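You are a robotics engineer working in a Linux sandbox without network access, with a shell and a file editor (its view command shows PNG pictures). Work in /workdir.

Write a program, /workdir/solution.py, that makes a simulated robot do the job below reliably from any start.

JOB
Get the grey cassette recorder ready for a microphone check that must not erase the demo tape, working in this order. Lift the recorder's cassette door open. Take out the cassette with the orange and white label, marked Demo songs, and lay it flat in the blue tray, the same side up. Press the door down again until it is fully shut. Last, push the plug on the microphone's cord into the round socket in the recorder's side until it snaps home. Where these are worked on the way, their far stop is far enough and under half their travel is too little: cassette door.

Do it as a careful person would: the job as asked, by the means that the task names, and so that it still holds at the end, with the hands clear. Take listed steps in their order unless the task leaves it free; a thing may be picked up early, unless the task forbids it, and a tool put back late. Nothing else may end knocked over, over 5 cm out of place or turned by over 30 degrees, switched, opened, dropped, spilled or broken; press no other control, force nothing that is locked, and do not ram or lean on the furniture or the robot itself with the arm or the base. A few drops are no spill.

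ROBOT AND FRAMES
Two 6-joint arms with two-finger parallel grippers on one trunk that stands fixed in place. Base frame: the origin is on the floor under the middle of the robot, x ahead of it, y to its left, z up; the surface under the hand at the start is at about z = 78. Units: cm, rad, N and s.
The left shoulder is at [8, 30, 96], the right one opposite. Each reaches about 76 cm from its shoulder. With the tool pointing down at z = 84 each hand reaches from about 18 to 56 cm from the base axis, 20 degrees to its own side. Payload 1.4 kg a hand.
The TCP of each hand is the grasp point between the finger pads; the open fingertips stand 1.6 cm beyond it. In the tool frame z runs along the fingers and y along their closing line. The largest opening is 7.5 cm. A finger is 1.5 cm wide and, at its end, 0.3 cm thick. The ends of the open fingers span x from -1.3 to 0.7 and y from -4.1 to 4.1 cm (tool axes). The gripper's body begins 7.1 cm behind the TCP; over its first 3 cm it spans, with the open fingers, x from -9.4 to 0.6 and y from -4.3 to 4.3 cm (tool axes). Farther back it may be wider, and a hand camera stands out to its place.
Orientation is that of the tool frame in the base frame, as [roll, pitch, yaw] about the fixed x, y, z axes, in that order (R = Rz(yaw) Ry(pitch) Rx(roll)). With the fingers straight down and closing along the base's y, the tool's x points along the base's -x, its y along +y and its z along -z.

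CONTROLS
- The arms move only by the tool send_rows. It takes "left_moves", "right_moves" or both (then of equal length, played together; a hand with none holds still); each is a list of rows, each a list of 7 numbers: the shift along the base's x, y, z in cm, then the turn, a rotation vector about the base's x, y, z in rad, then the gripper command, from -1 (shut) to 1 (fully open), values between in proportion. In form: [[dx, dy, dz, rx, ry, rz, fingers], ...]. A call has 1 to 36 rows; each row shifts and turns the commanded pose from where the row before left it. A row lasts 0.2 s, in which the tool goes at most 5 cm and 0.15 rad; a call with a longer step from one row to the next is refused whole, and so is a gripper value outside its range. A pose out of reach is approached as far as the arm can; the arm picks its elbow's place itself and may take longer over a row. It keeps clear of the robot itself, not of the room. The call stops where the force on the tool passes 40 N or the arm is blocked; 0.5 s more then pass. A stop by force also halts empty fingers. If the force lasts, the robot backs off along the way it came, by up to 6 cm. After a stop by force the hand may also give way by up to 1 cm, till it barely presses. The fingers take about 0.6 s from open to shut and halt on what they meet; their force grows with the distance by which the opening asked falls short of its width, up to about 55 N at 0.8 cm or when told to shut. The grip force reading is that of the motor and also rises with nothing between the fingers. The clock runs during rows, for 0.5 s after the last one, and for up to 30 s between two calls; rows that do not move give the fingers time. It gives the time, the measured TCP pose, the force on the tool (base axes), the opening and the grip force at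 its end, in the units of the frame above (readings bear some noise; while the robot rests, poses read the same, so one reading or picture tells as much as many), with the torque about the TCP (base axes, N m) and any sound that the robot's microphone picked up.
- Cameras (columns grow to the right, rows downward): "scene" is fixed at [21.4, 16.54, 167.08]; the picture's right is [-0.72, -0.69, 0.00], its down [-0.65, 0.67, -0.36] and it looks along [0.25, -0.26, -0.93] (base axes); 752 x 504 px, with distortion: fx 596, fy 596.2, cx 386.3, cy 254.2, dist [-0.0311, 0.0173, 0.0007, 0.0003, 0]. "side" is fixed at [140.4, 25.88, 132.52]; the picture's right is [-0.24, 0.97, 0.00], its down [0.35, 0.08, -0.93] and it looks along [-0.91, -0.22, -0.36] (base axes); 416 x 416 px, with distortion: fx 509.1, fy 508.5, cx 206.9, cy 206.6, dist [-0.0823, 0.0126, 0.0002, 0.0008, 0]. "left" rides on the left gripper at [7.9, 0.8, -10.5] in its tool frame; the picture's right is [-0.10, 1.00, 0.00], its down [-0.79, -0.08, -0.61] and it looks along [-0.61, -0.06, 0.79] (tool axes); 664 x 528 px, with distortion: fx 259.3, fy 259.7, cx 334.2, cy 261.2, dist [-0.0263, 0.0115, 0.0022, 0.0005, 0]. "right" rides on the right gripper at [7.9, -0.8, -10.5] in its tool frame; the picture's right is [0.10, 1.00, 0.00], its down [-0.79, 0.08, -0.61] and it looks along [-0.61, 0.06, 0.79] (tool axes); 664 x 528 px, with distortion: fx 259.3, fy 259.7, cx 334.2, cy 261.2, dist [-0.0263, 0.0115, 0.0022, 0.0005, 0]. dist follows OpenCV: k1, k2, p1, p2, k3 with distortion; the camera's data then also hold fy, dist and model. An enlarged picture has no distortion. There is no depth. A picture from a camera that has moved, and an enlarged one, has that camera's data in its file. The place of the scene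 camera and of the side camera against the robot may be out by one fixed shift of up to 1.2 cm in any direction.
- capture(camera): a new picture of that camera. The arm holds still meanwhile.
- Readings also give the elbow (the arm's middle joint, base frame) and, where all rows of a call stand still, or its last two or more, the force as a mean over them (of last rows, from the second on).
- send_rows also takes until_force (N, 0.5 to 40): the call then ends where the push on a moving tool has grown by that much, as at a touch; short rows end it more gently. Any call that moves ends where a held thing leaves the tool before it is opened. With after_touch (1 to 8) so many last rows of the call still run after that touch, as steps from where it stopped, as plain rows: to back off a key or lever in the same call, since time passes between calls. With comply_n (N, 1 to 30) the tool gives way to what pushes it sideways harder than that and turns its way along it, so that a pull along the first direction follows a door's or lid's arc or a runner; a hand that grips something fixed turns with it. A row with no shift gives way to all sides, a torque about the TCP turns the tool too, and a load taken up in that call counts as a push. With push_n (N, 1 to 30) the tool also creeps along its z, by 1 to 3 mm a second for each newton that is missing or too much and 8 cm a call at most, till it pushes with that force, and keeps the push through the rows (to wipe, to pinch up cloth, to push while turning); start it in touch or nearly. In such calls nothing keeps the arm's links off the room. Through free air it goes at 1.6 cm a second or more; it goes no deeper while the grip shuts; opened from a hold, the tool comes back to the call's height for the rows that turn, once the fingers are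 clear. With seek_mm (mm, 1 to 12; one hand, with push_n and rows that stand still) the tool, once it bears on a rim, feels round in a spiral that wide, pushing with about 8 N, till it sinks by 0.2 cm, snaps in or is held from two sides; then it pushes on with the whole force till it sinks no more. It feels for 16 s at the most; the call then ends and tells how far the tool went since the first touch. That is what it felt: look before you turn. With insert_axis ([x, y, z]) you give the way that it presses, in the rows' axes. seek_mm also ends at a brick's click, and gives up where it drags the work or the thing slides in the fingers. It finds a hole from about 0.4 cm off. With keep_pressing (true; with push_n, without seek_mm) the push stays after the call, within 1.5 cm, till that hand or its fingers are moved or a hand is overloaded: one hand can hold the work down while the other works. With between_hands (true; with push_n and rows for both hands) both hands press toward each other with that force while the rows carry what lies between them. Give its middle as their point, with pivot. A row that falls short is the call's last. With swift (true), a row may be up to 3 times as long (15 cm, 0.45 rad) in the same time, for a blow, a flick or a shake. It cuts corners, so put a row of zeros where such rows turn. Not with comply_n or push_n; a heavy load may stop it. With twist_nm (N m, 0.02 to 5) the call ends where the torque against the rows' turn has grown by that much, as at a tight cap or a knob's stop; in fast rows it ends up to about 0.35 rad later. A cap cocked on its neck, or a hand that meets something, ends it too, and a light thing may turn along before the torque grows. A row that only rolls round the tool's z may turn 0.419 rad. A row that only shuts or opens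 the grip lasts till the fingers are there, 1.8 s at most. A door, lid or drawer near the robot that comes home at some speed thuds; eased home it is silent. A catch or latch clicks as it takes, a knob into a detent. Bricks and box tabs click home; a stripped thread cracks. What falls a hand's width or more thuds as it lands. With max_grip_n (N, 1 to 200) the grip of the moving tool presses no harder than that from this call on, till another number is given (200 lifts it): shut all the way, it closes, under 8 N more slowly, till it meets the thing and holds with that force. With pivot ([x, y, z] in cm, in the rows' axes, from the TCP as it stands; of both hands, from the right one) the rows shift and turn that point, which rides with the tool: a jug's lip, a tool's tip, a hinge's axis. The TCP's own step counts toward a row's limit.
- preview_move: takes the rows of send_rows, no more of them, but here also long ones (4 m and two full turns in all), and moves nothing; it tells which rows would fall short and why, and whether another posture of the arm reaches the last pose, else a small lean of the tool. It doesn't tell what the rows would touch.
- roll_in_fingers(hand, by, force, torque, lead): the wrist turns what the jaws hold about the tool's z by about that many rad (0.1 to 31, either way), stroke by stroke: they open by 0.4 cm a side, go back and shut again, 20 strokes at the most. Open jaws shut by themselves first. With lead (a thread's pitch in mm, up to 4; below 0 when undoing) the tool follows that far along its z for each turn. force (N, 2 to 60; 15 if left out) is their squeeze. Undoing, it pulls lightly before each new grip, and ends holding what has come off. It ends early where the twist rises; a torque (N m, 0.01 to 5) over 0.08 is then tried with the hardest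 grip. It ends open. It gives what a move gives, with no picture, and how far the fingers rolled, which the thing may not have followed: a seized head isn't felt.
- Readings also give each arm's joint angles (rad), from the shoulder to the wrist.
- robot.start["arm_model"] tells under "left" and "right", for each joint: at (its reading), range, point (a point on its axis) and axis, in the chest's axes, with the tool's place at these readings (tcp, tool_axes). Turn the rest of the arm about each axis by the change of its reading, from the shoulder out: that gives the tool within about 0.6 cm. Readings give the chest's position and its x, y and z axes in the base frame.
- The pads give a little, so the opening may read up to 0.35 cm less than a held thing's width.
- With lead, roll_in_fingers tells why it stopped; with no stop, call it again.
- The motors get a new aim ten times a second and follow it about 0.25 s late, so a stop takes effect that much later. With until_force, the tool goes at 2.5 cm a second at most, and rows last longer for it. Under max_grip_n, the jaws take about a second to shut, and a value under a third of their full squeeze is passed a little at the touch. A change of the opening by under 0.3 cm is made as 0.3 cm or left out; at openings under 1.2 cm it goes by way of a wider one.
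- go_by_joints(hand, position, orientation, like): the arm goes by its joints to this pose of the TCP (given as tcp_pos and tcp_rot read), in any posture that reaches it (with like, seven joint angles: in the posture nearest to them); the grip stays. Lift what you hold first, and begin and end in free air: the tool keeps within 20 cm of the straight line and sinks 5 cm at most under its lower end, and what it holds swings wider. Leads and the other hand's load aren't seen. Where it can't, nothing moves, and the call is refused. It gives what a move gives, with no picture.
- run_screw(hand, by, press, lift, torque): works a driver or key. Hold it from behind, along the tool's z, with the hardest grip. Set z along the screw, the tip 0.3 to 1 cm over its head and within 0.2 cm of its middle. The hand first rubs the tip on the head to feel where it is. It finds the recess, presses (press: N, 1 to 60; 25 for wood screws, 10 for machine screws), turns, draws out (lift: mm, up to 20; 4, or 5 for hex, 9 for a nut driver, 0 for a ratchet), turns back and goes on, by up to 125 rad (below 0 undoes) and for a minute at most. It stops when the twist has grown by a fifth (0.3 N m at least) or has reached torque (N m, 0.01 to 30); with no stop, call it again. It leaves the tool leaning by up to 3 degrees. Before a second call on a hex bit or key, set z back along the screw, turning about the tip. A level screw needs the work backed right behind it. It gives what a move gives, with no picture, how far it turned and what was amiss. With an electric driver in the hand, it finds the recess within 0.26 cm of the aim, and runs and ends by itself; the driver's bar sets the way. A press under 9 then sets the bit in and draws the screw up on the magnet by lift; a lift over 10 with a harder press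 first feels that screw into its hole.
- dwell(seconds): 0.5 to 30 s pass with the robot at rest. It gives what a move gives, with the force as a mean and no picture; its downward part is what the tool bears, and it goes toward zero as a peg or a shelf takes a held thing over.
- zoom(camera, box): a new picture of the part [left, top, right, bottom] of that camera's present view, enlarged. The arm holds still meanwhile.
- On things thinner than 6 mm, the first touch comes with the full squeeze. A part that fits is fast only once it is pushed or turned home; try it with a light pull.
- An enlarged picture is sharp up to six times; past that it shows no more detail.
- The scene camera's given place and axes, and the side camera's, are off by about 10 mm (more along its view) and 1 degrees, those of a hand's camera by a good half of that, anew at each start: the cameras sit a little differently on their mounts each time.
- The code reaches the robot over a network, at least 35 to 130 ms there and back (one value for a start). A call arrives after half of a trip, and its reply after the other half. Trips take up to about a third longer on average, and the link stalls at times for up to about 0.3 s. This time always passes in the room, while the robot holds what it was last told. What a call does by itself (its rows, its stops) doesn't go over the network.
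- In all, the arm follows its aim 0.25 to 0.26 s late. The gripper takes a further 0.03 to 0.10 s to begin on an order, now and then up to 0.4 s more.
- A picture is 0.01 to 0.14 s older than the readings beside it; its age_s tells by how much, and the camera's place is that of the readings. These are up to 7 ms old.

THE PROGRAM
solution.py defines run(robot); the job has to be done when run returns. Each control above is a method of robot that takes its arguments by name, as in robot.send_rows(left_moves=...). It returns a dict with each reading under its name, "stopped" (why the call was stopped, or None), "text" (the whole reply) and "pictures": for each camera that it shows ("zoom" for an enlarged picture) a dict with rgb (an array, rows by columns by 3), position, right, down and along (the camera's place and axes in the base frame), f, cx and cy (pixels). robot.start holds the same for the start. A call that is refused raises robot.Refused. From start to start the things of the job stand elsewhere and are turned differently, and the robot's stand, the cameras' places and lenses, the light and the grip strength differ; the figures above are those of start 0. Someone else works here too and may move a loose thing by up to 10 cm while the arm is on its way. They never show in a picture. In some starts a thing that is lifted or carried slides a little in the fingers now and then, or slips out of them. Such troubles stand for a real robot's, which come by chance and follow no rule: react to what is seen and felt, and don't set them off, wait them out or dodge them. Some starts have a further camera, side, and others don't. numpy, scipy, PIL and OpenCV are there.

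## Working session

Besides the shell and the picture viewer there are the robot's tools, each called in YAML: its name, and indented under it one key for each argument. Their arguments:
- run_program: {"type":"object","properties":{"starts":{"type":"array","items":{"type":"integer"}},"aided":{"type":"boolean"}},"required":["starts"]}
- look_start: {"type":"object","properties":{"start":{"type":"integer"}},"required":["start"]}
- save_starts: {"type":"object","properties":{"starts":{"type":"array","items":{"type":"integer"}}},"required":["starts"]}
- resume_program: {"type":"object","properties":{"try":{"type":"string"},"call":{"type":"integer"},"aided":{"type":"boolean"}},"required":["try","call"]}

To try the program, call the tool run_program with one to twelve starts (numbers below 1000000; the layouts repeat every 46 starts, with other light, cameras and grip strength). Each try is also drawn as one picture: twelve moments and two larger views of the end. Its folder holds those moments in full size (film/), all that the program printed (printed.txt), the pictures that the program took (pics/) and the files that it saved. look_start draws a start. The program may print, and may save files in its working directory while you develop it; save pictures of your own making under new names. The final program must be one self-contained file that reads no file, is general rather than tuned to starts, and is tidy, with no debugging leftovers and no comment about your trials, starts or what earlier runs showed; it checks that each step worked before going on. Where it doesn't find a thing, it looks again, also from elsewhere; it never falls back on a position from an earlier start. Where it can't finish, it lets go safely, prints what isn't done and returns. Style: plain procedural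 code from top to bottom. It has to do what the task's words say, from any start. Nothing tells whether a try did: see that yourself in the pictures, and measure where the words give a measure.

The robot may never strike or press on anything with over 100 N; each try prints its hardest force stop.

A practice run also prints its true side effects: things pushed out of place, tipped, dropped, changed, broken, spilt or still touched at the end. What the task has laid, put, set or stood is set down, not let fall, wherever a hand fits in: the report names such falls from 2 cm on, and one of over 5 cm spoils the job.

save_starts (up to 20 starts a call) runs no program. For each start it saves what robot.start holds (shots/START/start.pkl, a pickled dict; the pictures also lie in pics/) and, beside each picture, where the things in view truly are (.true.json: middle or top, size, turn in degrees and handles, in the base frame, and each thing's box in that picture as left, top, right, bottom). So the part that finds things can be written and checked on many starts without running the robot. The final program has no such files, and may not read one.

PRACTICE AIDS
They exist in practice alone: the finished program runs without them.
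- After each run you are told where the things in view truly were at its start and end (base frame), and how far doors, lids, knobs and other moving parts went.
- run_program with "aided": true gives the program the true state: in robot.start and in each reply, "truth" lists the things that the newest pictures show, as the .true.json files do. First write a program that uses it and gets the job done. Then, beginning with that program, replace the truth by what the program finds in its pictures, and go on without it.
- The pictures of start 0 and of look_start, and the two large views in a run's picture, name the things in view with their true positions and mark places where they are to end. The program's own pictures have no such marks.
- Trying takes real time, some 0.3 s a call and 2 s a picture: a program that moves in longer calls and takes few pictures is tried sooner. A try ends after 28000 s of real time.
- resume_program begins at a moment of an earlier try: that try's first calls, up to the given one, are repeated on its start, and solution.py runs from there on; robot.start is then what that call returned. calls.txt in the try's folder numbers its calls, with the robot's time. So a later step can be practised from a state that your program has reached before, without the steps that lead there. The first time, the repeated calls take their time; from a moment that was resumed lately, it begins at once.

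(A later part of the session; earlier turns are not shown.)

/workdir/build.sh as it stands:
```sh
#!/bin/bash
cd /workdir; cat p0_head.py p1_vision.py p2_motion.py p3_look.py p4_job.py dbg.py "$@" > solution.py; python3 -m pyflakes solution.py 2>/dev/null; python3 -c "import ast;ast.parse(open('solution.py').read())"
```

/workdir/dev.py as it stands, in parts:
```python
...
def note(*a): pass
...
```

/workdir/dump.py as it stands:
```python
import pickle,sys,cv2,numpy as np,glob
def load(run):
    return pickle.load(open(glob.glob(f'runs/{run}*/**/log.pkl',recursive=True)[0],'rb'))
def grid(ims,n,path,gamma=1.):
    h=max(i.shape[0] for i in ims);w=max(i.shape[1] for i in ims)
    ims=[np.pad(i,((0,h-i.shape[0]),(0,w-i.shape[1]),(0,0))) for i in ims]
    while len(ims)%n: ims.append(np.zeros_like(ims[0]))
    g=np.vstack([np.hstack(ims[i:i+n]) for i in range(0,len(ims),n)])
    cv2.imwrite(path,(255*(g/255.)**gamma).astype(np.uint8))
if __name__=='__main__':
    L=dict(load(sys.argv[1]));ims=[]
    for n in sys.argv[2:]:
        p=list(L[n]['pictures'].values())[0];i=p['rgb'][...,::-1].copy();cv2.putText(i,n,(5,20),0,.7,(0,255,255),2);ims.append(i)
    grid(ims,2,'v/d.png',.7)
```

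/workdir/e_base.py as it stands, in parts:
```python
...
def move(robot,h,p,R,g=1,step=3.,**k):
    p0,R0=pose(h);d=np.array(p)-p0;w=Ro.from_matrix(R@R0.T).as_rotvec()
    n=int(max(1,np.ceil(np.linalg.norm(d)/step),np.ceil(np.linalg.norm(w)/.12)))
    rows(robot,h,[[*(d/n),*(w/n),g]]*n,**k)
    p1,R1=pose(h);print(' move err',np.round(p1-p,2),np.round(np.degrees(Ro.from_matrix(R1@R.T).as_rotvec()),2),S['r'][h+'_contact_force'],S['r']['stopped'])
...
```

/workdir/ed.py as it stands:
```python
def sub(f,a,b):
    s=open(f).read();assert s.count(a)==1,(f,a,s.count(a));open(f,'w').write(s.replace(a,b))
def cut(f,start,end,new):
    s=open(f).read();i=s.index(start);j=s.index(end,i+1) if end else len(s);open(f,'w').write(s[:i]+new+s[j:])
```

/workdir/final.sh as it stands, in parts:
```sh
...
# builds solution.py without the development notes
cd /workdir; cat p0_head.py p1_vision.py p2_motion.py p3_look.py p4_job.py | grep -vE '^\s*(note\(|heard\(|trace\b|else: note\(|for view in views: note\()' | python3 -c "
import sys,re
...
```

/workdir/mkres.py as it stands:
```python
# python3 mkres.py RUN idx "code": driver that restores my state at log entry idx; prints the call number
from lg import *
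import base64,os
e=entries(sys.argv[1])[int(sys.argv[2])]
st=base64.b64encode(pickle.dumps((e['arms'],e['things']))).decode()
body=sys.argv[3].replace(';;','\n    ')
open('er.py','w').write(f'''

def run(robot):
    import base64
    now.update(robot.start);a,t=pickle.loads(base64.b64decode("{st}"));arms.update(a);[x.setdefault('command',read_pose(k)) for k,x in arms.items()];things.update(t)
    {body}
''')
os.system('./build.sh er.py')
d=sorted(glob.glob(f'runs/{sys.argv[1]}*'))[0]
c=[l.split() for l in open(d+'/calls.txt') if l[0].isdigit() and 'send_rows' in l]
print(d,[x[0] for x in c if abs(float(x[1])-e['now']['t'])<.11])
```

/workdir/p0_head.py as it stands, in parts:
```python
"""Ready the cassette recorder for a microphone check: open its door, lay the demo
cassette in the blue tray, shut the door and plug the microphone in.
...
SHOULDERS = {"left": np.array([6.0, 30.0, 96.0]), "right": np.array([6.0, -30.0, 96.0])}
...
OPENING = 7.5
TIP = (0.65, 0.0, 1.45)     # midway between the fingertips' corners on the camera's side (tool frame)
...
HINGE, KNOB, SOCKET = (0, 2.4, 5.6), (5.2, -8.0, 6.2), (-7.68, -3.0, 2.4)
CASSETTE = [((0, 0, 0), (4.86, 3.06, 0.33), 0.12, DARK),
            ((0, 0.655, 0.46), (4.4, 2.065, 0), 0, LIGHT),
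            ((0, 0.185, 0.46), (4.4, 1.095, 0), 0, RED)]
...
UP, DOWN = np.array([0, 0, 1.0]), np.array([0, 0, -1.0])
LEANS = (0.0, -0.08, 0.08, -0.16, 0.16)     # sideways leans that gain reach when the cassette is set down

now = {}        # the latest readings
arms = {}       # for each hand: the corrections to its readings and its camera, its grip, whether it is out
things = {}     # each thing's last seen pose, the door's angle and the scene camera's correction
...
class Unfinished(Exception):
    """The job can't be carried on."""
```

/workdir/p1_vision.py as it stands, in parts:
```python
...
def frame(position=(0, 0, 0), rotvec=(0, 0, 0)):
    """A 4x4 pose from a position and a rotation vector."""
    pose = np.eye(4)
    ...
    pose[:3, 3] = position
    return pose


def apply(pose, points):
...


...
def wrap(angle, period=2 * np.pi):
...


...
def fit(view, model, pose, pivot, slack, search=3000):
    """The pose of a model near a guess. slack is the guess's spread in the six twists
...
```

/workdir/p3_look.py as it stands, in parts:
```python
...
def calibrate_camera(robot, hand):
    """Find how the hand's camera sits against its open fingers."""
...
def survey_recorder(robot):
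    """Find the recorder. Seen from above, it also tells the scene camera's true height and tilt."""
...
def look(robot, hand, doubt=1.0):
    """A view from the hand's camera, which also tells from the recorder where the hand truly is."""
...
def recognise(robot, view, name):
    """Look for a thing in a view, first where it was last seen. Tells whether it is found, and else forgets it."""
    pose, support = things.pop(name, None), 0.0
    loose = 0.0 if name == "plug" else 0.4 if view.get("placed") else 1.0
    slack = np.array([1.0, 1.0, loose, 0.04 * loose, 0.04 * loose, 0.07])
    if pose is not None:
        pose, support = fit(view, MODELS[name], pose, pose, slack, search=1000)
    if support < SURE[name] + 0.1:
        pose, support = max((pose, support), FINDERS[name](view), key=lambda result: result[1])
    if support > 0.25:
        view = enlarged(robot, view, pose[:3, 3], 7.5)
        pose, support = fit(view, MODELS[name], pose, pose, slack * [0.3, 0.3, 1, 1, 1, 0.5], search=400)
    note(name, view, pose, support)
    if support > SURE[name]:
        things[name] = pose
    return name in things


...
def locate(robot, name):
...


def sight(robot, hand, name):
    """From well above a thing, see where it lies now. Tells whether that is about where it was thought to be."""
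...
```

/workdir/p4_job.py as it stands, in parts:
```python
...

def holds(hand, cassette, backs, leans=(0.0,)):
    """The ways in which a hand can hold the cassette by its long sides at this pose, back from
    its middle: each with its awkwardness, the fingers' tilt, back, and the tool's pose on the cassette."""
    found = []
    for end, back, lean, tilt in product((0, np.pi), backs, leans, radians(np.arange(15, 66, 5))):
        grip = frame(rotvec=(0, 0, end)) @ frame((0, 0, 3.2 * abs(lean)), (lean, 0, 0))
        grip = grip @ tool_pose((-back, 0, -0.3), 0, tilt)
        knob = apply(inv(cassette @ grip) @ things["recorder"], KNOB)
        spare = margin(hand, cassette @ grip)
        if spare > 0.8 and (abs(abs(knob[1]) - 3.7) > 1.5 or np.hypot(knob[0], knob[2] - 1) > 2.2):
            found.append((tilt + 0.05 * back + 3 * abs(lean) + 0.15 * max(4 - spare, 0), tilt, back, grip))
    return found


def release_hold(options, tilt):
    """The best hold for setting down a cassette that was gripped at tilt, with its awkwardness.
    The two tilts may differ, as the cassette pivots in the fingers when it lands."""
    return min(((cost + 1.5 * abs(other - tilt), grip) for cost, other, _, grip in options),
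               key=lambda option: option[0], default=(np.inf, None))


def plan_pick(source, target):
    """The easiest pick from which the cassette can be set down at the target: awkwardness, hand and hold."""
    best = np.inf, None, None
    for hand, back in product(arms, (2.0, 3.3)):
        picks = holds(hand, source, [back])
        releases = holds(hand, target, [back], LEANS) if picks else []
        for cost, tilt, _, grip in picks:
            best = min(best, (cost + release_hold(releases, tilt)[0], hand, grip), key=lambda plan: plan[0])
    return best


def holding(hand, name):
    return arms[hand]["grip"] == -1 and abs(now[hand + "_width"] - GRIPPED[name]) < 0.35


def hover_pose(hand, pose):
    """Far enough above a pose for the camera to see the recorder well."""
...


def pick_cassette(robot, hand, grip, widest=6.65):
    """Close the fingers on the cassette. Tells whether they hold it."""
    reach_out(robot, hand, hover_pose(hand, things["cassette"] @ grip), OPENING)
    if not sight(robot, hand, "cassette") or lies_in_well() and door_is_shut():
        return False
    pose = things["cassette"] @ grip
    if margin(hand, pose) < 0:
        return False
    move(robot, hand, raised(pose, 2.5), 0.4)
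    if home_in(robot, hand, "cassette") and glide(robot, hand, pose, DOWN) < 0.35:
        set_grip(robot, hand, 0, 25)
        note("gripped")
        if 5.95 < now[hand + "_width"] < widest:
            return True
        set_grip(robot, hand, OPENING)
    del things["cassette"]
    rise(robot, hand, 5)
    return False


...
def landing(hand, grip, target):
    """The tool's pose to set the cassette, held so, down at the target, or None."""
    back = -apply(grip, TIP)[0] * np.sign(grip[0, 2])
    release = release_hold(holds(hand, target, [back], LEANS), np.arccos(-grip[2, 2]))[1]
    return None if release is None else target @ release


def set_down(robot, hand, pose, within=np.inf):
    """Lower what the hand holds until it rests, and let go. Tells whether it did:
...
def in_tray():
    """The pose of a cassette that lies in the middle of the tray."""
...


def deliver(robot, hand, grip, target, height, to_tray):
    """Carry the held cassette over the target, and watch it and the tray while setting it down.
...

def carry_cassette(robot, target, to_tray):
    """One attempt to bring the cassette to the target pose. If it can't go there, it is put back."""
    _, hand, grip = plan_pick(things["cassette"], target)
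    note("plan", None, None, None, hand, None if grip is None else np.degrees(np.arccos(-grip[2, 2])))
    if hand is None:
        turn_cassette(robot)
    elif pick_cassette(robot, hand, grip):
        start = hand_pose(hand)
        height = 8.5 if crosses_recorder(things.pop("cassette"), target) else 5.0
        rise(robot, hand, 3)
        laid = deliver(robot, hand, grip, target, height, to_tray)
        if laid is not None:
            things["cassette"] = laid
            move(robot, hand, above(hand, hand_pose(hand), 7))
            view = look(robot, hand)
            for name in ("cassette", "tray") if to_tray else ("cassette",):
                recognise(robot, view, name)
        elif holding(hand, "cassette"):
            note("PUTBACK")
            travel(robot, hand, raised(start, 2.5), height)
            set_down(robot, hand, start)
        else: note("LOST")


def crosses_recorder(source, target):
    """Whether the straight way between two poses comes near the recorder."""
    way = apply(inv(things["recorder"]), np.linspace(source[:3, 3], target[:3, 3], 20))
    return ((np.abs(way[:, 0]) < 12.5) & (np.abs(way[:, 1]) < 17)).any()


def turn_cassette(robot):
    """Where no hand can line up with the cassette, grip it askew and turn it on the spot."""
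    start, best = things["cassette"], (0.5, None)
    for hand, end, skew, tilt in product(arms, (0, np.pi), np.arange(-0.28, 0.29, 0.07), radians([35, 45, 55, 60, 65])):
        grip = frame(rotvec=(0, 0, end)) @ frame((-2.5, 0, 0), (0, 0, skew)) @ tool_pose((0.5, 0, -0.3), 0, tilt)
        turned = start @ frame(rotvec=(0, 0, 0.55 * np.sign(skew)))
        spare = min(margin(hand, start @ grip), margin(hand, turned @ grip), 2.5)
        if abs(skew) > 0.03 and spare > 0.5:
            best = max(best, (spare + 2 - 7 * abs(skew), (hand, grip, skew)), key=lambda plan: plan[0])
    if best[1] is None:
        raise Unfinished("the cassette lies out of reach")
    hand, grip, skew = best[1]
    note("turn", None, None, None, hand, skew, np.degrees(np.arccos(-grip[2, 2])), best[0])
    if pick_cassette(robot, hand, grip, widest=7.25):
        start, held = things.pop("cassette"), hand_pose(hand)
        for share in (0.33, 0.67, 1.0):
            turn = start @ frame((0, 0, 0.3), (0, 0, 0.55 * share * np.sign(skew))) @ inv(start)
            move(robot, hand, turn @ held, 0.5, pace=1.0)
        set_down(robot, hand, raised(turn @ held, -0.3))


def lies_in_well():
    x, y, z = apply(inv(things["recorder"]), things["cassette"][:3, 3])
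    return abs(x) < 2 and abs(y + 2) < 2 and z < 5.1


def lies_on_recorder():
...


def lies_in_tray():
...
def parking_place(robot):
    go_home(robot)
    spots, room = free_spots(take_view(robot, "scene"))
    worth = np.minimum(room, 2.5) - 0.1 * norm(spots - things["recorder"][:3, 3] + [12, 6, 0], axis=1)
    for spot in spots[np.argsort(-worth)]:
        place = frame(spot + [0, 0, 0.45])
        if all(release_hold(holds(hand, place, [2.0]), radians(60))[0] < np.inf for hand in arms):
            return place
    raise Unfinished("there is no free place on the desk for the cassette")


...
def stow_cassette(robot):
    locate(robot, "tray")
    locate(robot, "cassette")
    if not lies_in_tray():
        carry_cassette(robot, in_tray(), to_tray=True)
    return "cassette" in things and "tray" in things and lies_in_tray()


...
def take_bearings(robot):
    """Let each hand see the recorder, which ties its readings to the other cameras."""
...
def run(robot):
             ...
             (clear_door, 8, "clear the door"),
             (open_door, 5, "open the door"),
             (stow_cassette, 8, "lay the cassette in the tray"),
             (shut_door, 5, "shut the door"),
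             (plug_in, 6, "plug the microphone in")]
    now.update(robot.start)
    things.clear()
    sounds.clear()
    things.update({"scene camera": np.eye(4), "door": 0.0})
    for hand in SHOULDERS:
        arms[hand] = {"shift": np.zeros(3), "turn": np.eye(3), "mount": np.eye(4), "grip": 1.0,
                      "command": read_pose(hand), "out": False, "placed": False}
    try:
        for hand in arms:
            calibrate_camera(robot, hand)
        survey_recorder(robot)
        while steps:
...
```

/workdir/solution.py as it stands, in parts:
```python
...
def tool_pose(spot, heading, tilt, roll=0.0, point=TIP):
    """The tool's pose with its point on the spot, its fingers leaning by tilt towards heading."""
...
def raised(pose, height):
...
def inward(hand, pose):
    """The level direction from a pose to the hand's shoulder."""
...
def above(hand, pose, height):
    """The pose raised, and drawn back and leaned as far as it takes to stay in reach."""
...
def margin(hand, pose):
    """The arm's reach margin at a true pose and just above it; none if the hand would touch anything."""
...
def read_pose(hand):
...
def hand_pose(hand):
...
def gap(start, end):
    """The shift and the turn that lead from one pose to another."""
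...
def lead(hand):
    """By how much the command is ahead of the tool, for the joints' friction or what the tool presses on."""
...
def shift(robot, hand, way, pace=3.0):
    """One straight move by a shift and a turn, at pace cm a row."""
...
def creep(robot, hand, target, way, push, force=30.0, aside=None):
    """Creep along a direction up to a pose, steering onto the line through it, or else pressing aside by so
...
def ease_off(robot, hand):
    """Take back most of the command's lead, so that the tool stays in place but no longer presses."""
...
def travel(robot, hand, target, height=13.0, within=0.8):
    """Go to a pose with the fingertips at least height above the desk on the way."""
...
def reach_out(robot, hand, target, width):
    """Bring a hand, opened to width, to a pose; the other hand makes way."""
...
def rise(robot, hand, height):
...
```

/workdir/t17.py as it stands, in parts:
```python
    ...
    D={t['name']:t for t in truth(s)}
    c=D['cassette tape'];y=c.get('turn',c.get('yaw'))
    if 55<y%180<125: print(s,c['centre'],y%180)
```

```bash
cd /workdir && cp p4_job.py /tmp/p4_old.py && python3 - <<'E'
from ed import *
sub('p3_look.py','''slack * [0.3, 0.3, 1, 1, 1, 0.5], search=400)
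''','''slack * [0.3, 0.3, 1, 1, 1, 0.5], search=400)
        if name == "cassette" and support < 0.75:
            leaning = fit(view, CASSETTE, pose, pose, (0.6, 0.6, 1.0, 0.2, 0.2, 0.05), search=1000)
            if leaning[1] > support + 0.1:
                pose, support = leaning
''')
cut('p4_job.py','def holds(','def release_hold','''def holds(hand, cassette, back, leans=(0.0,), skews=(0.0,)):
    """The ways in which a hand can hold the cassette by its long sides at this pose, back from
    its middle: each with its awkwardness, the fingers' tilt, and the tool's pose on the cassette."""
    found = []
    for end, lean, skew, tilt in product((0, np.pi), leans, skews, radians(np.arange(15, 66, 5))):
        grip = frame(rotvec=(0, 0, end)) @ frame((-back - 0.5, 0, 3.2 * abs(lean)), (lean, 0, skew))
        grip = grip @ tool_pose((0.5, 0, -0.3), 0, tilt)
        knob = apply(inv(cassette @ grip) @ things["recorder"], KNOB)
        spare = margin(hand, cassette @ grip)
        if spare > 0.8 and (abs(abs(knob[1]) - 3.7) > 1.5 or np.hypot(knob[0], knob[2] - 1) > 2.2):
            askew = 3 * abs(lean) + 7 * abs(skew) + (skew != 0)
            found.append((tilt + 0.05 * back + askew + 0.15 * max(4 - spare, 0), tilt, grip))
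    return found


def squared(grip):
    """The hold once the closing fingers have turned the cassette square to them."""
    tip, skew = apply(grip, TIP), wrap(np.arctan2(-grip[0, 1], grip[1, 1]), np.pi)
    return frame(tip * [1, 0, 1], (0, 0, -skew)) @ frame(-tip) @ grip


''')
sub('p4_job.py','for cost, other, _, grip in options','for cost, other, grip in options')
cut('p4_job.py','def plan_pick(','def holding','''def plan_pick(source, target):
    """The hand and hold of the easiest pick from which the cassette can be set down at the target.
    After picks that failed, chance has a say, so that other holds are tried."""
    best, random = (np.inf, None, None), np.random.default_rng(things["failed picks"])
    for hand, back in product(arms, (2.0, 3.3)):
        picks = holds(hand, source, back, skews=SKEWS)
        releases = holds(hand, target, back, LEANS) if picks else []
        for cost, tilt, grip in picks:
            cost += release_hold(releases, tilt)[0] + random.uniform(0, 0.5 * max(things["failed picks"] - 1, 0))
            best = min(best, (cost, hand, grip), key=lambda plan: plan[0])
    return best[1:]


''')
sub('p4_job.py','def pick_cassette(robot, hand, grip, widest=6.65):','def pick_cassette(robot, hand, grip):')
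sub('p4_job.py','if 5.95 < now[hand + "_width"] < widest:','if holding(hand, "cassette"):')
sub('p4_job.py','holds(hand, target, [back], LEANS), np.arccos','holds(hand, target, back, LEANS), np.arccos')
sub('p4_job.py','holds(hand, place, [2.0])','holds(hand, place, 2.0)')
cut('p4_job.py','def carry_cassette(','def crosses_recorder','''def carry_cassette(robot, target, to_tray):
    """One attempt to bring the cassette to the target pose. If it can't go there, it is put back."""
    hand, grip = plan_pick(things["cassette"], target)
    note("plan", None, None, None, hand, None if grip is None else np.degrees(np.arccos(-grip[2, 2])), grip)
    if hand is None:
        raise Unfinished("the cassette lies out of reach")
    if not pick_cassette(robot, hand, grip):
        things["failed picks"] += 1
        return
    things["failed picks"], start = 0, hand_pose(hand)
    height = 8.5 if crosses_recorder(things.pop("cassette"), target) else 5.0
    rise(robot, hand, 3)
    laid = deliver(robot, hand, squared(grip), target, height, to_tray)
    if laid is not None:
        things["cassette"] = laid
        move(robot, hand, above(hand, hand_pose(hand), 7))
        view = look(robot, hand)
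        for name in ("cassette", "tray") if to_tray else ("cassette",):
            recognise(robot, view, name)
    elif holding(hand, "cassette"):
        note("PUTBACK")
        travel(robot, hand, raised(start, 2.5), height)
        set_down(robot, hand, start)
    else: note("LOST")


''')
cut('p4_job.py','def turn_cassette(','def lies_in_well','')
sub('p4_job.py','''    if not lies_in_tray():
        carry_cassette(robot, in_tray(), to_tray=True)
''','''    if not lies_in_tray():
        direct = plan_pick(things["cassette"], in_tray())[0] is not None    # else it goes by way of the desk
        carry_cassette(robot, in_tray() if direct else parking_place(robot), to_tray=direct)
''')
sub('p4_job.py','"door": 0.0})','"door": 0.0, "failed picks": 0})')
sub('p0_head.py','''when the cassette is set down
''','''when the cassette is set down
SKEWS = 0.07 * np.arange(-4, 5)             # turns against the cassette that the open fingers have room for
''')
sub('dev.py','"door": 0.0})','"door": 0.0, "failed picks": 0})')
sub('mkres.py','things.update(t)','things.update({{"failed picks":0}});things.update(t)')
E
cat > t36.py <<'E'
from dev import *
import collections
rec=collections.Counter();offs=[]
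for s in range(36):
    T={t['name']:t for t in json.load(open(glob.glob(f'shots/{s}/pics/*scene*.true.json')[0]))['things']}
    if 'cassette recorder' not in T or 'cassette tape' not in T: print(s,'?');continue
    r=T['cassette recorder']['centre'];c=T['cassette tape']
    rec[tuple(r[:2])]+=1;offs.append((*(np.array(c['centre'])-r)[:2],c['yaw']))
    things['recorder']=frame((r[0],r[1],78))
    t0=time.time();h,g=plan_pick(frame(c['centre'],(0,0,radians(c['yaw']))),frame((r[0]-14,r[1]-7,78.45)))
    sk=None if g is None else wrap(np.arctan2(-g[0,1],g[1,1]),np.pi)
    if g is None or abs(sk)>.01: print(s,r,c['centre'],c['yaw'],h,sk,time.time()-t0)
print(rec);print(np.array(offs).round(1).T)
for r in rec:
    things['recorder']=frame((r[0],r[1],78))
    for dx in (-2.8,0,2.8):
        row=''
        for yaw in range(40,141,4):
            h,g=plan_pick(frame((r[0]+dx,r[1]-2.2,84.45),(0,0,radians(yaw))),frame((r[0]-14,r[1]-7,78.45)))
            row+='#' if g is None else str(int(round(abs(wrap(np.arctan2(-g[0,1],g[1,1]),np.pi))/.07))).replace('0',h[0])
        print(r,dx,row)
E
python3 t36.py
```

```text
3 ?
23 [69.0, 5.0, 80.5] [67.3, 3.0, 84.5] -80.0 left 0.14000000000000012 0.2050318717956543
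24 [59.0, 15.0, 80.5] [61.8, 12.8, 84.5] -88.0 left 0.14000000000000012 0.20825815200805664
Counter({(64.0, 10.0): 10, (59.0, 10.0): 9, (54.0, 10.0): 8, (69.0, 5.0): 4, (59.0, 15.0): 3, (54.0, 15.0): 1})
[[   0.     1.1   -0.2    0.9   -2.1   -0.1    1.8   -1.    -0.1    0.     1.5    1.     0.    -0.1    0.5   -0.6    1.4    0.2    2.3    0.8   -2.1    0.    -1.7
     2.8   -0.1    0.     0.     0.9    1.3    1.2   -2.3    1.7   -1.7   -0.7   -1.9]
 [  -2.    -2.    -3.4   -3.5   -0.8   -3.1   -2.6   -1.6   -2.9   -3.2   -2.3   -0.4   -2.    -3.6   -2.3   -3.2   -2.9   -3.    -2.1   -2.2   -1.1   -2.    -2.
    -2.2   -3.1   -2.    -2.    -3.1   -6.1   -2.    -1.8   -3.3   -2.7   -2.8   -2.3]
 [   0.    39.   -27.     1.  -171.   -75.     7.   148.    65.    53.   173.  -175.     0.   152.   -89.   -10.   166.    92.   -72.    -9.    -1.     0.   -80.
   -88.   169.     0.     0.   115.    76.   -98.   -97.   125.   174.    74.    97. ]]
(54.0, 10.0) -2.8 lllllrrrllllllllllllllllll
(54.0, 10.0) 0 lrrrrrrrrrrlllllllllllllll
(54.0, 10.0) 2.8 rrrrr1rrrrrrllllllllllllll
(54.0, 15.0) -2.8 llllllllllllllllllllllllll
(54.0, 15.0) 0 llllllrrrrrlllllllllllllll
(54.0, 15.0) 2.8 lllrr1rrrrrrllllllllllllll
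(64.0, 10.0) -2.8 rrrrrrrrrrrr21llllllllllll
(64.0, 10.0) 0 rrrrrrrrrr13431lllllllllll
(64.0, 10.0) 2.8 rrrrr########4321lllllllll
(59.0, 10.0) -2.8 rrrrrrrrrrrrllllllllllllll
(59.0, 10.0) 0 rrrrrrrrrrrrrlllllllllllll
(59.0, 10.0) 2.8 rrrrr1rrrrr121llllllllllll
(69.0, 5.0) -2.8 rrrrrrrrr123#432llllllllll
(69.0, 5.0) 0 rrrrrrr124#####431llllllll
(69.0, 5.0) 2.8 rrrr2###############l21lll
(59.0, 15.0) -2.8 llllrrrrrrrrllllllllllllll
(59.0, 15.0) 0 llrrrrrrrrrr2lllllllllllll
(59.0, 15.0) 2.8 lrrrr1rrr123321lllllllllll
```

```bash
cd /workdir && cat > t37.py <<'E'
from dev import *
for r in ((69,5),):
    things['recorder']=frame((r[0],r[1],78))
    for dx,dy in ((-3.7,-2.2),(-3.7,-0.5),(-3.7,-3.5),(-2.8,-.5),(-4.2,-.5),(-4.2,-2.2)):
        row=''
        for yaw in range(60,111,2):
            h,g=plan_pick(frame((r[0]+dx,r[1]+dy,84.45),(0,0,radians(yaw))),frame((r[0]-14,r[1]-7,78.45)))
            row+='#' if g is None else str(int(round(abs(wrap(np.arctan2(-g[0,1],g[1,1]),np.pi))/.07))).replace('0',h[0])
        print(r,dx,dy,row)
    for hand in arms:
      for x in (1.3,-1.5,-5):
        spot=apply(things['recorder'],(x,-2.2,6.9));w=-inward(hand,frame(spot))
        print(hand,x,[round(margin(hand,tool_pose(spot,np.arctan2(w[1],w[0]),radians(t))),1) for t in (35,45,50,55,60,65)])
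E
python3 t37.py
```

```text
(69, 5) -3.7 -2.2 rrrrrrrrr112334433221lllll
(69, 5) -3.7 -0.5 rrrrrrrr1122344433221lllll
(69, 5) -3.7 -3.5 rrrrrrrrr112234433221lllll
(69, 5) -2.8 -0.5 rrrrrrr1123344##433221llll
(69, 5) -4.2 -0.5 rrrrrrrrr112334432211lllll
(69, 5) -4.2 -2.2 rrrrrrrrrr12233432211lllll
left 1.3 [np.float64(-7.7), np.float64(-3.3), np.float64(-1.2), np.float64(0.7), np.float64(2.6), np.float64(4.3)]
left -1.5 [np.float64(-5.2), np.float64(-0.8), np.float64(1.3), np.float64(3.3), np.float64(5.1), np.float64(6.8)]
left -5 [np.float64(-2.2), np.float64(2.2), np.float64(4.4), np.float64(6.4), np.float64(7.8), np.float64(7.5)]
right 1.3 [np.float64(-10.0), np.float64(-5.6), np.float64(-3.6), np.float64(-1.6), np.float64(0.2), np.float64(1.9)]
right -1.5 [np.float64(-7.6), np.float64(-3.2), np.float64(-1.1), np.float64(0.8), np.float64(2.7), np.float64(4.4)]
right -5 [np.float64(-4.6), np.float64(-0.2), np.float64(1.9), np.float64(3.9), np.float64(5.7), np.float64(7.4)]
```

```bash
cd /workdir && python3 - <<'E'
from ed import *
sub('p4_job.py','''    """The hand and hold of the easiest pick from which the cassette can be set down at the target.
''','''    """The easiest pick from which the cassette can be set down at the target: awkwardness, hand and hold.
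''')
sub('p4_job.py','    return best[1:]\n','    return best\n')
sub('p4_job.py','''    hand, grip = plan_pick(things["cassette"], target)
''','''    _, hand, grip = plan_pick(things["cassette"], target)
''')
sub('p4_job.py','''    if hand is None:
        raise Unfinished("the cassette lies out of reach")
    if not pick_cassette''','''    if hand is None:
        drag_cassette(robot, target)
        return
    if not pick_cassette''')
sub('p4_job.py','plan_pick(things["cassette"], in_tray())[0] is not None ','plan_pick(things["cassette"], in_tray())[1] is not None ')
sub('p4_job.py','def lies_in_well','''def drag_cassette(robot, target):
    """Where no hand can line up with the cassette on the door, press on it with both fingertips
    and draw it to the door's near side, turning it so that it can be picked for the target."""
    start = things["cassette"]
    nearer = frame((things["recorder"][0, 3] - 3.2 - start[0, 3], 0, 0)) @ start
    end = min((nearer @ frame(rotvec=(0, 0, turn)) for turn in (-0.35, 0.35)), key=lambda end: plan_pick(end, target)[0])
    presses = [(hand, inv(start) @ tool_pose(start[:3, 3] + (-0.5, 0, 0.45), heading, tilt))
               for hand, heading, tilt in product(arms, (0, -0.3, 0.3), radians([45, 50, 55, 60, 65]))]
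    spare = lambda option: min(margin(option[0], start @ option[1]), margin(option[0], end @ option[1]), 2.5)
    hand, press = max(presses, key=spare)
    note("drag", None, end, None, hand, spare((hand, press)), start @ press)
    if not lies_on_recorder() or spare((hand, press)) < 0.5:
        raise Unfinished("the cassette lies out of reach")
    reach_out(robot, hand, hover_pose(hand, start @ press), OPENING)
    if sight(robot, hand, "cassette"):
        pose = things.pop("cassette") @ press
        arms[hand]["grip"] = 0.0
        move(robot, hand, raised(pose, 1.5), 0.4)
        creep(robot, hand, raised(pose, -1.0), DOWN, push=1.5)
        shift(robot, hand, gap(pose, end @ press), pace=0.4)
        note("dragged", None, None, None, gap(hand_pose(hand), end @ press), lead(hand))
        rise(robot, hand, 5)


def lies_in_well''')
E
cat > e8.py <<'E'


def run(robot):
    now.update(robot.start)
    things.update({"scene camera": np.eye(4), "door": 0.0, "failed picks": 0})
    for hand in SHOULDERS:
        arms[hand] = {"shift": np.zeros(3), "turn": np.eye(3), "mount": np.eye(4), "grip": 1.0,
                      "command": read_pose(hand), "out": False, "placed": False}
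    for hand in arms:
        calibrate_camera(robot, hand)
    survey_recorder(robot)
    take_bearings(robot)
    locate(robot, "cassette")
    drag_cassette(robot, parking_place(robot))
    survey_recorder(robot)
    locate(robot, "cassette")
E
./build.sh e8.py
```

```text
(no output)
```

run_program:
  starts: [23,24]

```text
start 23: the program ran to its end; ended at 62 s after 46 calls; force stops 0; side effects: none; picture: runs/051_start23/film.png
truly, at the start (base frame, cm): cassette door middle [69.0, 2.6, 83.8], turned to -0.0 degrees (shut 0.0, open 100.0); cassette tape middle [67.3, 3.0, 84.5], turned -80.0 degrees; blue battery tray middle [54.6, -24.9, 78.7], turned 111.0 degrees; microphone plug middle [52.2, 5.1, 78.6], turned -100.0 degrees; recorder microphone socket middle [61.5, 2.0, 80.4], turned -90.0 degrees; microphone cord middle [50.6, 24.4, 79.0]; microphone middle [63.6, 47.8, 79.9], turned 145.0 degrees; recorder record button middle [63.9, -5.6, 83.2], slid to -0.0 (shut 0.0, open 0.3); metronome catch middle [73.4, 43.4, 81.5], slid to 1.59 (shut 0.0, open 1.6); recorder play button middle [67.3, -5.6, 83.2], slid to -0.0 (shut 0.0, open 0.3); tempo weight middle [75.4, 41.7, 92.2], slid to 4.0 (shut 0.0, open 8.5); usb stick middle [75.6, -37.5, 78.4], turned 90.0 degrees; recorder mains cord middle [75.9, 19.1, 81.5]; metronome pendulum middle [75.3, 44.8, 82.1], turned to 16.8 degrees (shut -36.0, open 36.0); usb stick middle [75.6, -41.0, 78.4], turned 90.0 degrees; cassette recorder middle [69.0, 5.0, 80.5], turned 0.0 degrees
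truly, at the end (base frame, cm): cassette door middle [69.0, 2.6, 83.8], turned to -0.0 degrees (shut 0.0, open 100.0); cassette tape middle [67.3, 3.0, 84.5], turned -80.0 degrees; blue battery tray middle [54.6, -24.9, 78.7], turned 111.0 degrees; microphone plug middle [52.2, 5.1, 78.6], turned -100.0 degrees; recorder microphone socket middle [61.5, 2.0, 80.4], turned -90.0 degrees; microphone cord middle [50.6, 24.4, 79.0]; microphone middle [63.6, 47.8, 79.9], turned 145.0 degrees; recorder record button middle [63.9, -5.6, 83.2], slid to -0.0 (shut 0.0, open 0.3); tempo weight middle [75.4, 41.7, 92.2], slid to 4.0 (shut 0.0, open 8.5); metronome catch middle [73.4, 43.4, 81.5], slid to 1.59 (shut 0.0, open 1.6); recorder play button middle [67.3, -5.6, 83.2], slid to -0.0 (shut 0.0, open 0.3); metronome pendulum middle [75.3, 44.8, 82.1], turned to 16.8 degrees (shut -36.0, open 36.0); usb stick middle [75.6, -37.5, 78.4], turned 90.0 degrees; usb stick middle [75.6, -41.0, 78.4], turned 90.0 degrees; recorder rewind button middle [70.7, -5.6, 83.2], slid to -0.0 (shut 0.0, open 0.3); rechargeable battery middle [79.0, -32.0, 78.7], turned -180.0 degrees
truly, parts that move: cassette door turns from 0 (shut) to 100 (open) degrees: -0 at the start, -0 to -0 on the way, -0 at the end; recorder record button slides from 0 (shut) to 3 (open) mm: -0 at the start, -0 to -0 on the way, -0 at the end; metronome catch slides from 0 (shut) to 16 (open) mm: 15.9 at the start, 15.9 to 15.9 on the way, 15.9 at the end; recorder play button slides from 0 (shut) to 3 (open) mm: -0 at the start, -0 to -0 on the way, -0 at the end; tempo weight slides from 0 (shut) to 85 (open) mm: 40 at the start, 40 to 40 on the way, 40 at the end; metronome pendulum turns from -36 (shut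) to 36 (open) degrees: 16.8 at the start, 16.8 to 16.8 on the way, 16.8 at the end; recorder rewind button slides from 0 (shut) to 3 (open) mm: -0 at the start, -0 to -0 on the way, -0 at the end; recorder volume knob turns from 0 (shut) to 270 (open) degrees: 135 at the start, 135 to 135 on the way, 135 at the end

start 24: the program ran to its end; ended at 60 s after 45 calls; force stops 0; side effects: none; picture: runs/051_start24/film.png
truly, at the start (base frame, cm): cassette door middle [59.0, 12.6, 83.8], turned to -0.0 degrees (shut 0.0, open 100.0); cassette tape middle [61.8, 12.8, 84.5], turned -88.0 degrees; blue battery tray middle [53.2, -20.6, 78.7], turned 117.0 degrees; microphone plug middle [42.2, 15.1, 78.6], turned -100.0 degrees; recorder microphone socket middle [51.5, 12.0, 80.4], turned -90.0 degrees; microphone cord middle [40.6, 34.4, 79.0]; cassette recorder middle [59.0, 15.0, 80.5], turned 0.0 degrees; recorder mains cord middle [65.9, 29.1, 81.5]; usb stick middle [65.6, -31.0, 78.4], turned 90.0 degrees; usb stick middle [65.6, -27.5, 78.4], turned 90.0 degrees; recorder record button middle [53.9, 4.4, 83.2], slid to -0.0 (shut 0.0, open 0.3); recorder play button middle [57.3, 4.4, 83.2], slid to -0.0 (shut 0.0, open 0.3); rechargeable battery middle [69.0, -22.0, 78.7], turned -180.0 degrees; rechargeable battery middle [69.0, -18.0, 78.7], turned -180.0 degrees; recorder rewind button middle [60.7, 4.4, 83.2], slid to -0.0 (shut 0.0, open 0.3); tempo weight middle [65.4, 51.7, 92.2], slid to 4.0 (shut 0.0, open 8.5)
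truly, at the end (base frame, cm): cassette door middle [59.0, 12.6, 83.8], turned to -0.0 degrees (shut 0.0, open 100.0); cassette tape middle [61.8, 12.8, 84.5], turned -88.0 degrees; blue battery tray middle [53.2, -20.6, 78.7], turned 117.0 degrees; microphone plug middle [42.2, 15.1, 78.6], turned -100.0 degrees; recorder microphone socket middle [51.5, 12.0, 80.4], turned -90.0 degrees; microphone cord middle [40.6, 34.4, 79.0]; cassette recorder middle [59.0, 15.0, 80.5], turned 0.0 degrees; usb stick middle [65.6, -31.0, 78.4], turned 90.0 degrees; recorder mains cord middle [65.9, 29.1, 81.5]; usb stick middle [65.6, -27.5, 78.4], turned 90.0 degrees; microphone middle [53.6, 57.8, 79.9], turned 145.0 degrees; tempo weight middle [65.4, 51.7, 92.2], slid to 4.0 (shut 0.0, open 8.5); recorder record button middle [53.9, 4.4, 83.2], slid to -0.0 (shut 0.0, open 0.3); metronome catch middle [63.4, 53.4, 81.5], slid to 1.59 (shut 0.0, open 1.6); recorder play button middle [57.3, 4.4, 83.2], slid to -0.0 (shut 0.0, open 0.3); metronome pendulum middle [65.3, 54.8, 82.1], turned to 16.8 degrees (shut -36.0, open 36.0)
truly, parts that move: cassette door turns from 0 (shut) to 100 (open) degrees: -0 at the start, -0 to -0 on the way, -0 at the end; recorder record button slides from 0 (shut) to 3 (open) mm: -0 at the start, -0 to -0 on the way, -0 at the end; recorder play button slides from 0 (shut) to 3 (open) mm: -0 at the start, -0 to -0 on the way, -0 at the end; recorder rewind button slides from 0 (shut) to 3 (open) mm: -0 at the start, -0 to -0 on the way, -0 at the end; tempo weight slides from 0 (shut) to 85 (open) mm: 40 at the start, 40 to 40 on the way, 40 at the end; recorder volume knob turns from 0 (shut) to 270 (open) degrees: 135 at the start, 135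 to 135 on the way, 135 at the end; recorder stop button slides from 0 (shut) to 3 (open) mm: -0 at the start, -0 to -0 on the way, -0 at the end; metronome catch slides from 0 (shut) to 16 (open) mm: 15.9 at the start, 15.9 to 15.9 on the way, 15.9 at the end
```

```bash
cd /workdir && python3 lg.py 051_start23 6:20 -t -f | cut -c1-330;python3 lg.py 051_start24 6:20 -t -f | cut -c1-330
```

```text
6 t24.0 drag  [64.92 -0.81 84.52] y-60.4 left 2.50 [64.83 -0.81 86.17] y-180.0 l:7.49[-2.2, -0.2, 0.0] r:7.49[4.3, 0.6, 0.6] 
7 t29.9 look left [68.04  1.19 78.22] y0.7 0.59 [-0.03  0.03 -0.26] [ 0.2 -0.4 -0.8] l:7.49[-6.0, 3.6, 0.0] r:7.49[1.4, 0.3, 0.6] 
8 t29.9 cassette left [66.4  -0.8  84.48] y-80.6 0.82 l:7.49[-6.0, 3.6, 0.0] r:7.49[1.4, 0.3, 0.6] 
9 t44.4 creep  [-0.26  0.12 -1.04] [0.8 1.1 0. ] [-0.75  0.48 -2.72] [ 1.7  3.3 -0.1] drag_cassette/run 43/1 -2/1 16/1 42/2 -8/2 19/4 38/1 9/3 2/2 0/3 2/3 1/4 0/2 l:3.79[-2.5, 1.6, 2.3] r:7.49[0.3, 0.2, 0.0] 
10 t45.9 dragged  [-0.27 -0.15  0.06] [ 1.4  1.1 -0.4] [-0.76  0.21 -2.62] [ 1.8  3.7 -0.5] l:3.79[-9.4, 9.2, 2.9] r:7.49[1.3, 0.9, -0.3] 
11 t54.9 recorder scene [68.08  1.16 78.04] y-0.2 0.73 l:3.79[0.1, -0.2, -0.2] r:7.49[2.8, 0.5, -0.1] 
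12 t54.9 cassette scene [66.35 -0.84 84.47] y-80.5 0.88 l:3.79[0.1, -0.2, -0.2] r:7.49[2.8, 0.5, -0.1] 
6 t23.5 drag  [58.33 12.63 84.53] y-67.6 left 2.50 [63.18 12.63 86.47] y-180.0 l:7.50[3.6, -0.2, 0.3] r:7.50[0.5, 1.1, 1.5] 
7 t28.6 look left [61.37 14.75 78.35] y0.1 0.64 [ 0.16  0.04 -0.36] [ 0.2  0.  -0.2] l:7.50[0.4, 1.7, 0.4] r:7.50[0.5, 0.6, 1.4] 
8 t28.6 cassette left [64.33 12.68 84.51] y-88.2 0.88 l:7.50[0.4, 1.7, 0.4] r:7.50[0.5, 0.6, 1.4] 
9 t42.3 creep  [-0.43  0.16 -0.95] [ 0.5  1.6 -0.1] [-1.49  0.46 -2.65] [ 1.4  4.4 -0.1] drag_cassette/run -4/2 46/0 19/0 17/2 18/2 33/2 33/2 6/1 -3/2 1/2 4/3 0/3 -4/4 l:3.81[3.4, -1.6, 3.5] r:7.50[0.4, 1.1, -0.2] 
10 t45.9 dragged  [-0.64 -0.05  1.16] [ 0.2  1.5 -0.5] [-1.71  0.25 -1.54] [ 1.   4.  -0.6] l:3.81[4.8, -2.3, 1.0] r:7.50[-0.2, -0.4, 0.8] 
11 t52.4 recorder scene [61.53 14.84 78.01] y-0.2 0.65 l:3.81[-6.1, -1.3, -2.1] r:7.50[-0.6, 0.4, 0.2] 
12 t52.4 cassette scene [64.27 12.62 84.51] y-87.7 0.87 l:3.81[-6.1, -1.3, -2.1] r:7.50[-0.6, 0.4, 0.2] 
```

```bash
cd /workdir && python3 mkres.py 051_start24 8 "start=things['cassette'];;arms['left']['grip']=0.0;;pose=tool_pose(start[:3,3]+(0,0,.45),0,radians(45));;move(robot,'left',raised(pose,1.5),0.4);;creep(robot,'left',raised(pose,-2),DOWN,4.5);;print(gap(pose,hand_pose('left')),now['left_contact_force']);;shift(robot,'left',(-2.5,0,0),pace=0.2);;print(gap(pose,hand_pose('left')),now['left_contact_force']);;rise(robot,'left',5);;go_home(robot);;take_view(robot,'scene')"
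```

```text
runs/051_start24 ['20']
```

resume_program:
  try: "051_start24"
  call: 20

```text
start 24: the program crashed; ended at 29 s after 0 calls; force stops 0; side effects: none; picture: runs/052_start24/film.png
truly, at the start (base frame, cm): cassette door middle [59.0, 12.6, 83.8], turned to -0.0 degrees (shut 0.0, open 100.0); cassette tape middle [61.8, 12.8, 84.5], turned -88.0 degrees; blue battery tray middle [53.2, -20.6, 78.7], turned 117.0 degrees; microphone plug middle [42.2, 15.1, 78.6], turned -100.0 degrees; recorder microphone socket middle [51.5, 12.0, 80.4], turned -90.0 degrees; microphone cord middle [40.6, 34.4, 79.0]; cassette recorder middle [59.0, 15.0, 80.5], turned 0.0 degrees; recorder mains cord middle [65.9, 29.1, 81.5]; usb stick middle [65.6, -31.0, 78.4], turned 90.0 degrees; usb stick middle [65.6, -27.5, 78.4], turned 90.0 degrees; recorder record button middle [53.9, 4.4, 83.2], slid to -0.0 (shut 0.0, open 0.3); recorder play button middle [57.3, 4.4, 83.2], slid to -0.0 (shut 0.0, open 0.3); rechargeable battery middle [69.0, -22.0, 78.7], turned -180.0 degrees; rechargeable battery middle [69.0, -18.0, 78.7], turned -180.0 degrees; recorder rewind button middle [60.7, 4.4, 83.2], slid to -0.0 (shut 0.0, open 0.3); tempo weight middle [65.4, 51.7, 92.2], slid to 4.0 (shut 0.0, open 8.5)
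truly, at the end (base frame, cm): cassette door middle [59.0, 12.6, 83.8], turned to -0.0 degrees (shut 0.0, open 100.0); cassette tape middle [61.8, 12.8, 84.5], turned -88.0 degrees; blue battery tray middle [53.2, -20.6, 78.7], turned 117.0 degrees; microphone plug middle [42.2, 15.1, 78.6], turned -100.0 degrees; recorder microphone socket middle [51.5, 12.0, 80.4], turned -90.0 degrees; cassette recorder middle [59.0, 15.0, 80.5], turned 0.0 degrees; recorder volume knob middle [64.2, 7.0, 83.7], turned to 135.0 degrees (shut 0.0, open 270.0); recorder play button middle [57.3, 4.4, 83.2], slid to -0.0 (shut 0.0, open 0.3); recorder rewind button middle [60.7, 4.4, 83.2], slid to -0.0 (shut 0.0, open 0.3); recorder record button middle [53.9, 4.4, 83.2], slid to -0.0 (shut 0.0, open 0.3); recorder stop button middle [64.1, 4.4, 83.2], slid to -0.0 (shut 0.0, open 0.3); recorder mains cord middle [65.9, 29.1, 81.5]; recorder mains plug middle [75.0, 25.0, 79.4], turned -180.0 degrees; microphone cord middle [40.6, 34.4, 79.0]; rechargeable battery middle [69.0, -15.0, 78.7], turned -180.0 degrees; usb stick middle [65.6, -31.0, 78.4], turned 90.0 degrees
truly, parts that move: cassette door turns from 0 (shut) to 100 (open) degrees: -0 at the start, -0 to -0 on the way, -0 at the end; recorder record button slides from 0 (shut) to 3 (open) mm: -0 at the start, -0 to -0 on the way, -0 at the end; recorder play button slides from 0 (shut) to 3 (open) mm: -0 at the start, -0 to -0 on the way, -0 at the end; recorder rewind button slides from 0 (shut) to 3 (open) mm: -0 at the start, -0 to -0 on the way, -0 at the end; tempo weight slides from 0 (shut) to 85 (open) mm: 40 at the start, 40 to 40 on the way, 40 at the end; recorder volume knob turns from 0 (shut) to 270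 (open) degrees: 135 at the start, 135 to 135 on the way, 135 at the end; recorder stop button slides from 0 (shut) to 3 (open) mm: -0 at the start, -0 to -0 on the way, -0 at the end; metronome catch slides from 0 (shut) to 16 (open) mm: 15.9 at the start, 15.9 to 15.9 on the way, 15.9 at the end
Traceback (most recent call last):
  File "solution.py", line 1558, in run
    start=things['cassette']
          ~~~~~~^^^^^^^^^^^^
KeyError: 'cassette'
```

```bash
cd /workdir && python3 mkres.py 051_start24 8 "start=frame((64.33,12.68,84.51));;arms['left']['grip']=0.0;;pose=tool_pose(start[:3,3]+(0,0,.45),0,radians(45));;move(robot,'left',raised(pose,1.5),0.4);;creep(robot,'left',raised(pose,-2),DOWN,4.5);;print(gap(pose,hand_pose('left')),now['left_contact_force']);;shift(robot,'left',(-2.5,0,0),pace=0.2);;print(gap(pose,hand_pose('left')),now['left_contact_force']);;rise(robot,'left',5);;go_home(robot);;take_view(robot,'scene')"
```

```text
runs/051_start24 ['20']
```

resume_program:
  try: "051_start24"
  call: 20

```text
start 24: the program ran to its end; ended at 64 s after 37 calls; force stops 0; side effects: none; picture: runs/053_start24/film.png
truly, at the start (base frame, cm): cassette door middle [59.0, 12.6, 83.8], turned to -0.0 degrees (shut 0.0, open 100.0); cassette tape middle [61.8, 12.8, 84.5], turned -88.0 degrees; blue battery tray middle [53.2, -20.6, 78.7], turned 117.0 degrees; microphone plug middle [42.2, 15.1, 78.6], turned -100.0 degrees; recorder microphone socket middle [51.5, 12.0, 80.4], turned -90.0 degrees; microphone cord middle [40.6, 34.4, 79.0]; cassette recorder middle [59.0, 15.0, 80.5], turned 0.0 degrees; recorder mains cord middle [65.9, 29.1, 81.5]; usb stick middle [65.6, -31.0, 78.4], turned 90.0 degrees; usb stick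 middle [65.6, -27.5, 78.4], turned 90.0 degrees; recorder record button middle [53.9, 4.4, 83.2], slid to -0.0 (shut 0.0, open 0.3); recorder play button middle [57.3, 4.4, 83.2], slid to -0.0 (shut 0.0, open 0.3); rechargeable battery middle [69.0, -22.0, 78.7], turned -180.0 degrees; rechargeable battery middle [69.0, -18.0, 78.7], turned -180.0 degrees; recorder rewind button middle [60.7, 4.4, 83.2], slid to -0.0 (shut 0.0, open 0.3); tempo weight middle [65.4, 51.7, 92.2], slid to 4.0 (shut 0.0, open 8.5)
truly, at the end (base frame, cm): cassette door middle [59.0, 12.6, 83.8], turned to -0.0 degrees (shut 0.0, open 100.0); cassette tape middle [58.4, 13.6, 84.5], turned -90.0 degrees; blue battery tray middle [53.2, -20.6, 78.7], turned 117.0 degrees; microphone plug middle [42.2, 15.1, 78.6], turned -100.0 degrees; recorder microphone socket middle [51.5, 12.0, 80.4], turned -90.0 degrees; microphone cord middle [40.6, 34.4, 79.0]; cassette recorder middle [59.0, 15.0, 80.5], turned 0.0 degrees; recorder mains cord middle [65.9, 29.1, 81.5]; usb stick middle [65.6, -31.0, 78.4], turned 90.0 degrees; usb stick middle [65.6, -27.5, 78.4], turned 90.0 degrees; microphone middle [53.6, 57.8, 79.9], turned 145.0 degrees; tempo weight middle [65.4, 51.7, 92.2], slid to 4.0 (shut 0.0, open 8.5); recorder record button middle [53.9, 4.4, 83.2], slid to -0.0 (shut 0.0, open 0.3); metronome catch middle [63.4, 53.4, 81.5], slid to 1.59 (shut 0.0, open 1.6); recorder play button middle [57.3, 4.4, 83.2], slid to -0.0 (shut 0.0, open 0.3); metronome pendulum middle [65.3, 54.8, 82.1], turned to 16.8 degrees (shut -36.0, open 36.0)
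truly, parts that move: cassette door turns from 0 (shut) to 100 (open) degrees: -0 at the start, -0 to -0 on the way, -0 at the end; recorder record button slides from 0 (shut) to 3 (open) mm: -0 at the start, -0 to -0 on the way, -0 at the end; recorder play button slides from 0 (shut) to 3 (open) mm: -0 at the start, -0 to -0 on the way, -0 at the end; recorder rewind button slides from 0 (shut) to 3 (open) mm: -0 at the start, -0 to -0 on the way, -0 at the end; tempo weight slides from 0 (shut) to 85 (open) mm: 40 at the start, 40 to 40 on the way, 40 at the end; recorder volume knob turns from 0 (shut) to 270 (open) degrees: 135 at the start, 135 to 135 on the way, 135 at the end; recorder stop button slides from 0 (shut) to 3 (open) mm: -0 at the start, -0 to -0 on the way, -0 at the end; metronome catch slides from 0 (shut) to 16 (open) mm: 15.9 at the start, 15.9 to 15.9 on the way, 15.9 at the end
[ 0.15139214 -0.07153878 -0.37685972 -0.00408925 -0.01916961  0.00332184] [-1.3, -0.1, 7.6]
[-1.54860786  0.04846122 -0.35685972 -0.00807979 -0.03141226  0.00486211] [3.8, -0.6, 7.9]
```

```bash
cd /workdir && python3 - <<'E'
from ed import *
cut('p4_job.py','''        creep(robot, hand, raised(pose, -1.0), DOWN, push=1.5)
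''','''        rise(robot, hand, 5)


def lies_in_well''','''        creep(robot, hand, raised(pose, -2.0), DOWN, push=4.5, force=10)
        for _ in range(20):
            rest = gap(hand_pose(hand), end @ press) * [1, 1, 0, 1, 1, 1]
            if now["stopped"] or norm(rest[:2]) < 0.5 and abs(rest[5]) < 0.05:
                break
            shift(robot, hand, rest * min(0.4, 0.6 / norm(rest[:2])), pace=0.3)
        note("dragged", None, None, None, gap(hand_pose(hand), end @ press), lead(hand))
        ease_off(robot, hand)
''')
E
./build.sh e8.py; sed -n '/^def drag_cassette/,/^def lies_in_well/p' p4_job.py
```

```text
def drag_cassette(robot, target):
    """Where no hand can line up with the cassette on the door, press on it with both fingertips
    and draw it to the door's near side, turning it so that it can be picked for the target."""
    start = things["cassette"]
    nearer = frame((things["recorder"][0, 3] - 3.2 - start[0, 3], 0, 0)) @ start
    end = min((nearer @ frame(rotvec=(0, 0, turn)) for turn in (-0.35, 0.35)), key=lambda end: plan_pick(end, target)[0])
    presses = [(hand, inv(start) @ tool_pose(start[:3, 3] + (-0.5, 0, 0.45), heading, tilt))
               for hand, heading, tilt in product(arms, (0, -0.3, 0.3), radians([45, 50, 55, 60, 65]))]
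    spare = lambda option: min(margin(option[0], start @ option[1]), margin(option[0], end @ option[1]), 2.5)
    hand, press = max(presses, key=spare)
    note("drag", None, end, None, hand, spare((hand, press)), start @ press)
    if not lies_on_recorder() or spare((hand, press)) < 0.5:
        raise Unfinished("the cassette lies out of reach")
    reach_out(robot, hand, hover_pose(hand, start @ press), OPENING)
    if sight(robot, hand, "cassette"):
        pose = things.pop("cassette") @ press
        arms[hand]["grip"] = 0.0
        move(robot, hand, raised(pose, 1.5), 0.4)
        creep(robot, hand, raised(pose, -2.0), DOWN, push=4.5, force=10)
        for _ in range(20):
            rest = gap(hand_pose(hand), end @ press) * [1, 1, 0, 1, 1, 1]
            if now["stopped"] or norm(rest[:2]) < 0.5 and abs(rest[5]) < 0.05:
                break
            shift(robot, hand, rest * min(0.4, 0.6 / norm(rest[:2])), pace=0.3)
        note("dragged", None, None, None, gap(hand_pose(hand), end @ press), lead(hand))
        ease_off(robot, hand)
        rise(robot, hand, 5)


def lies_in_well():
```

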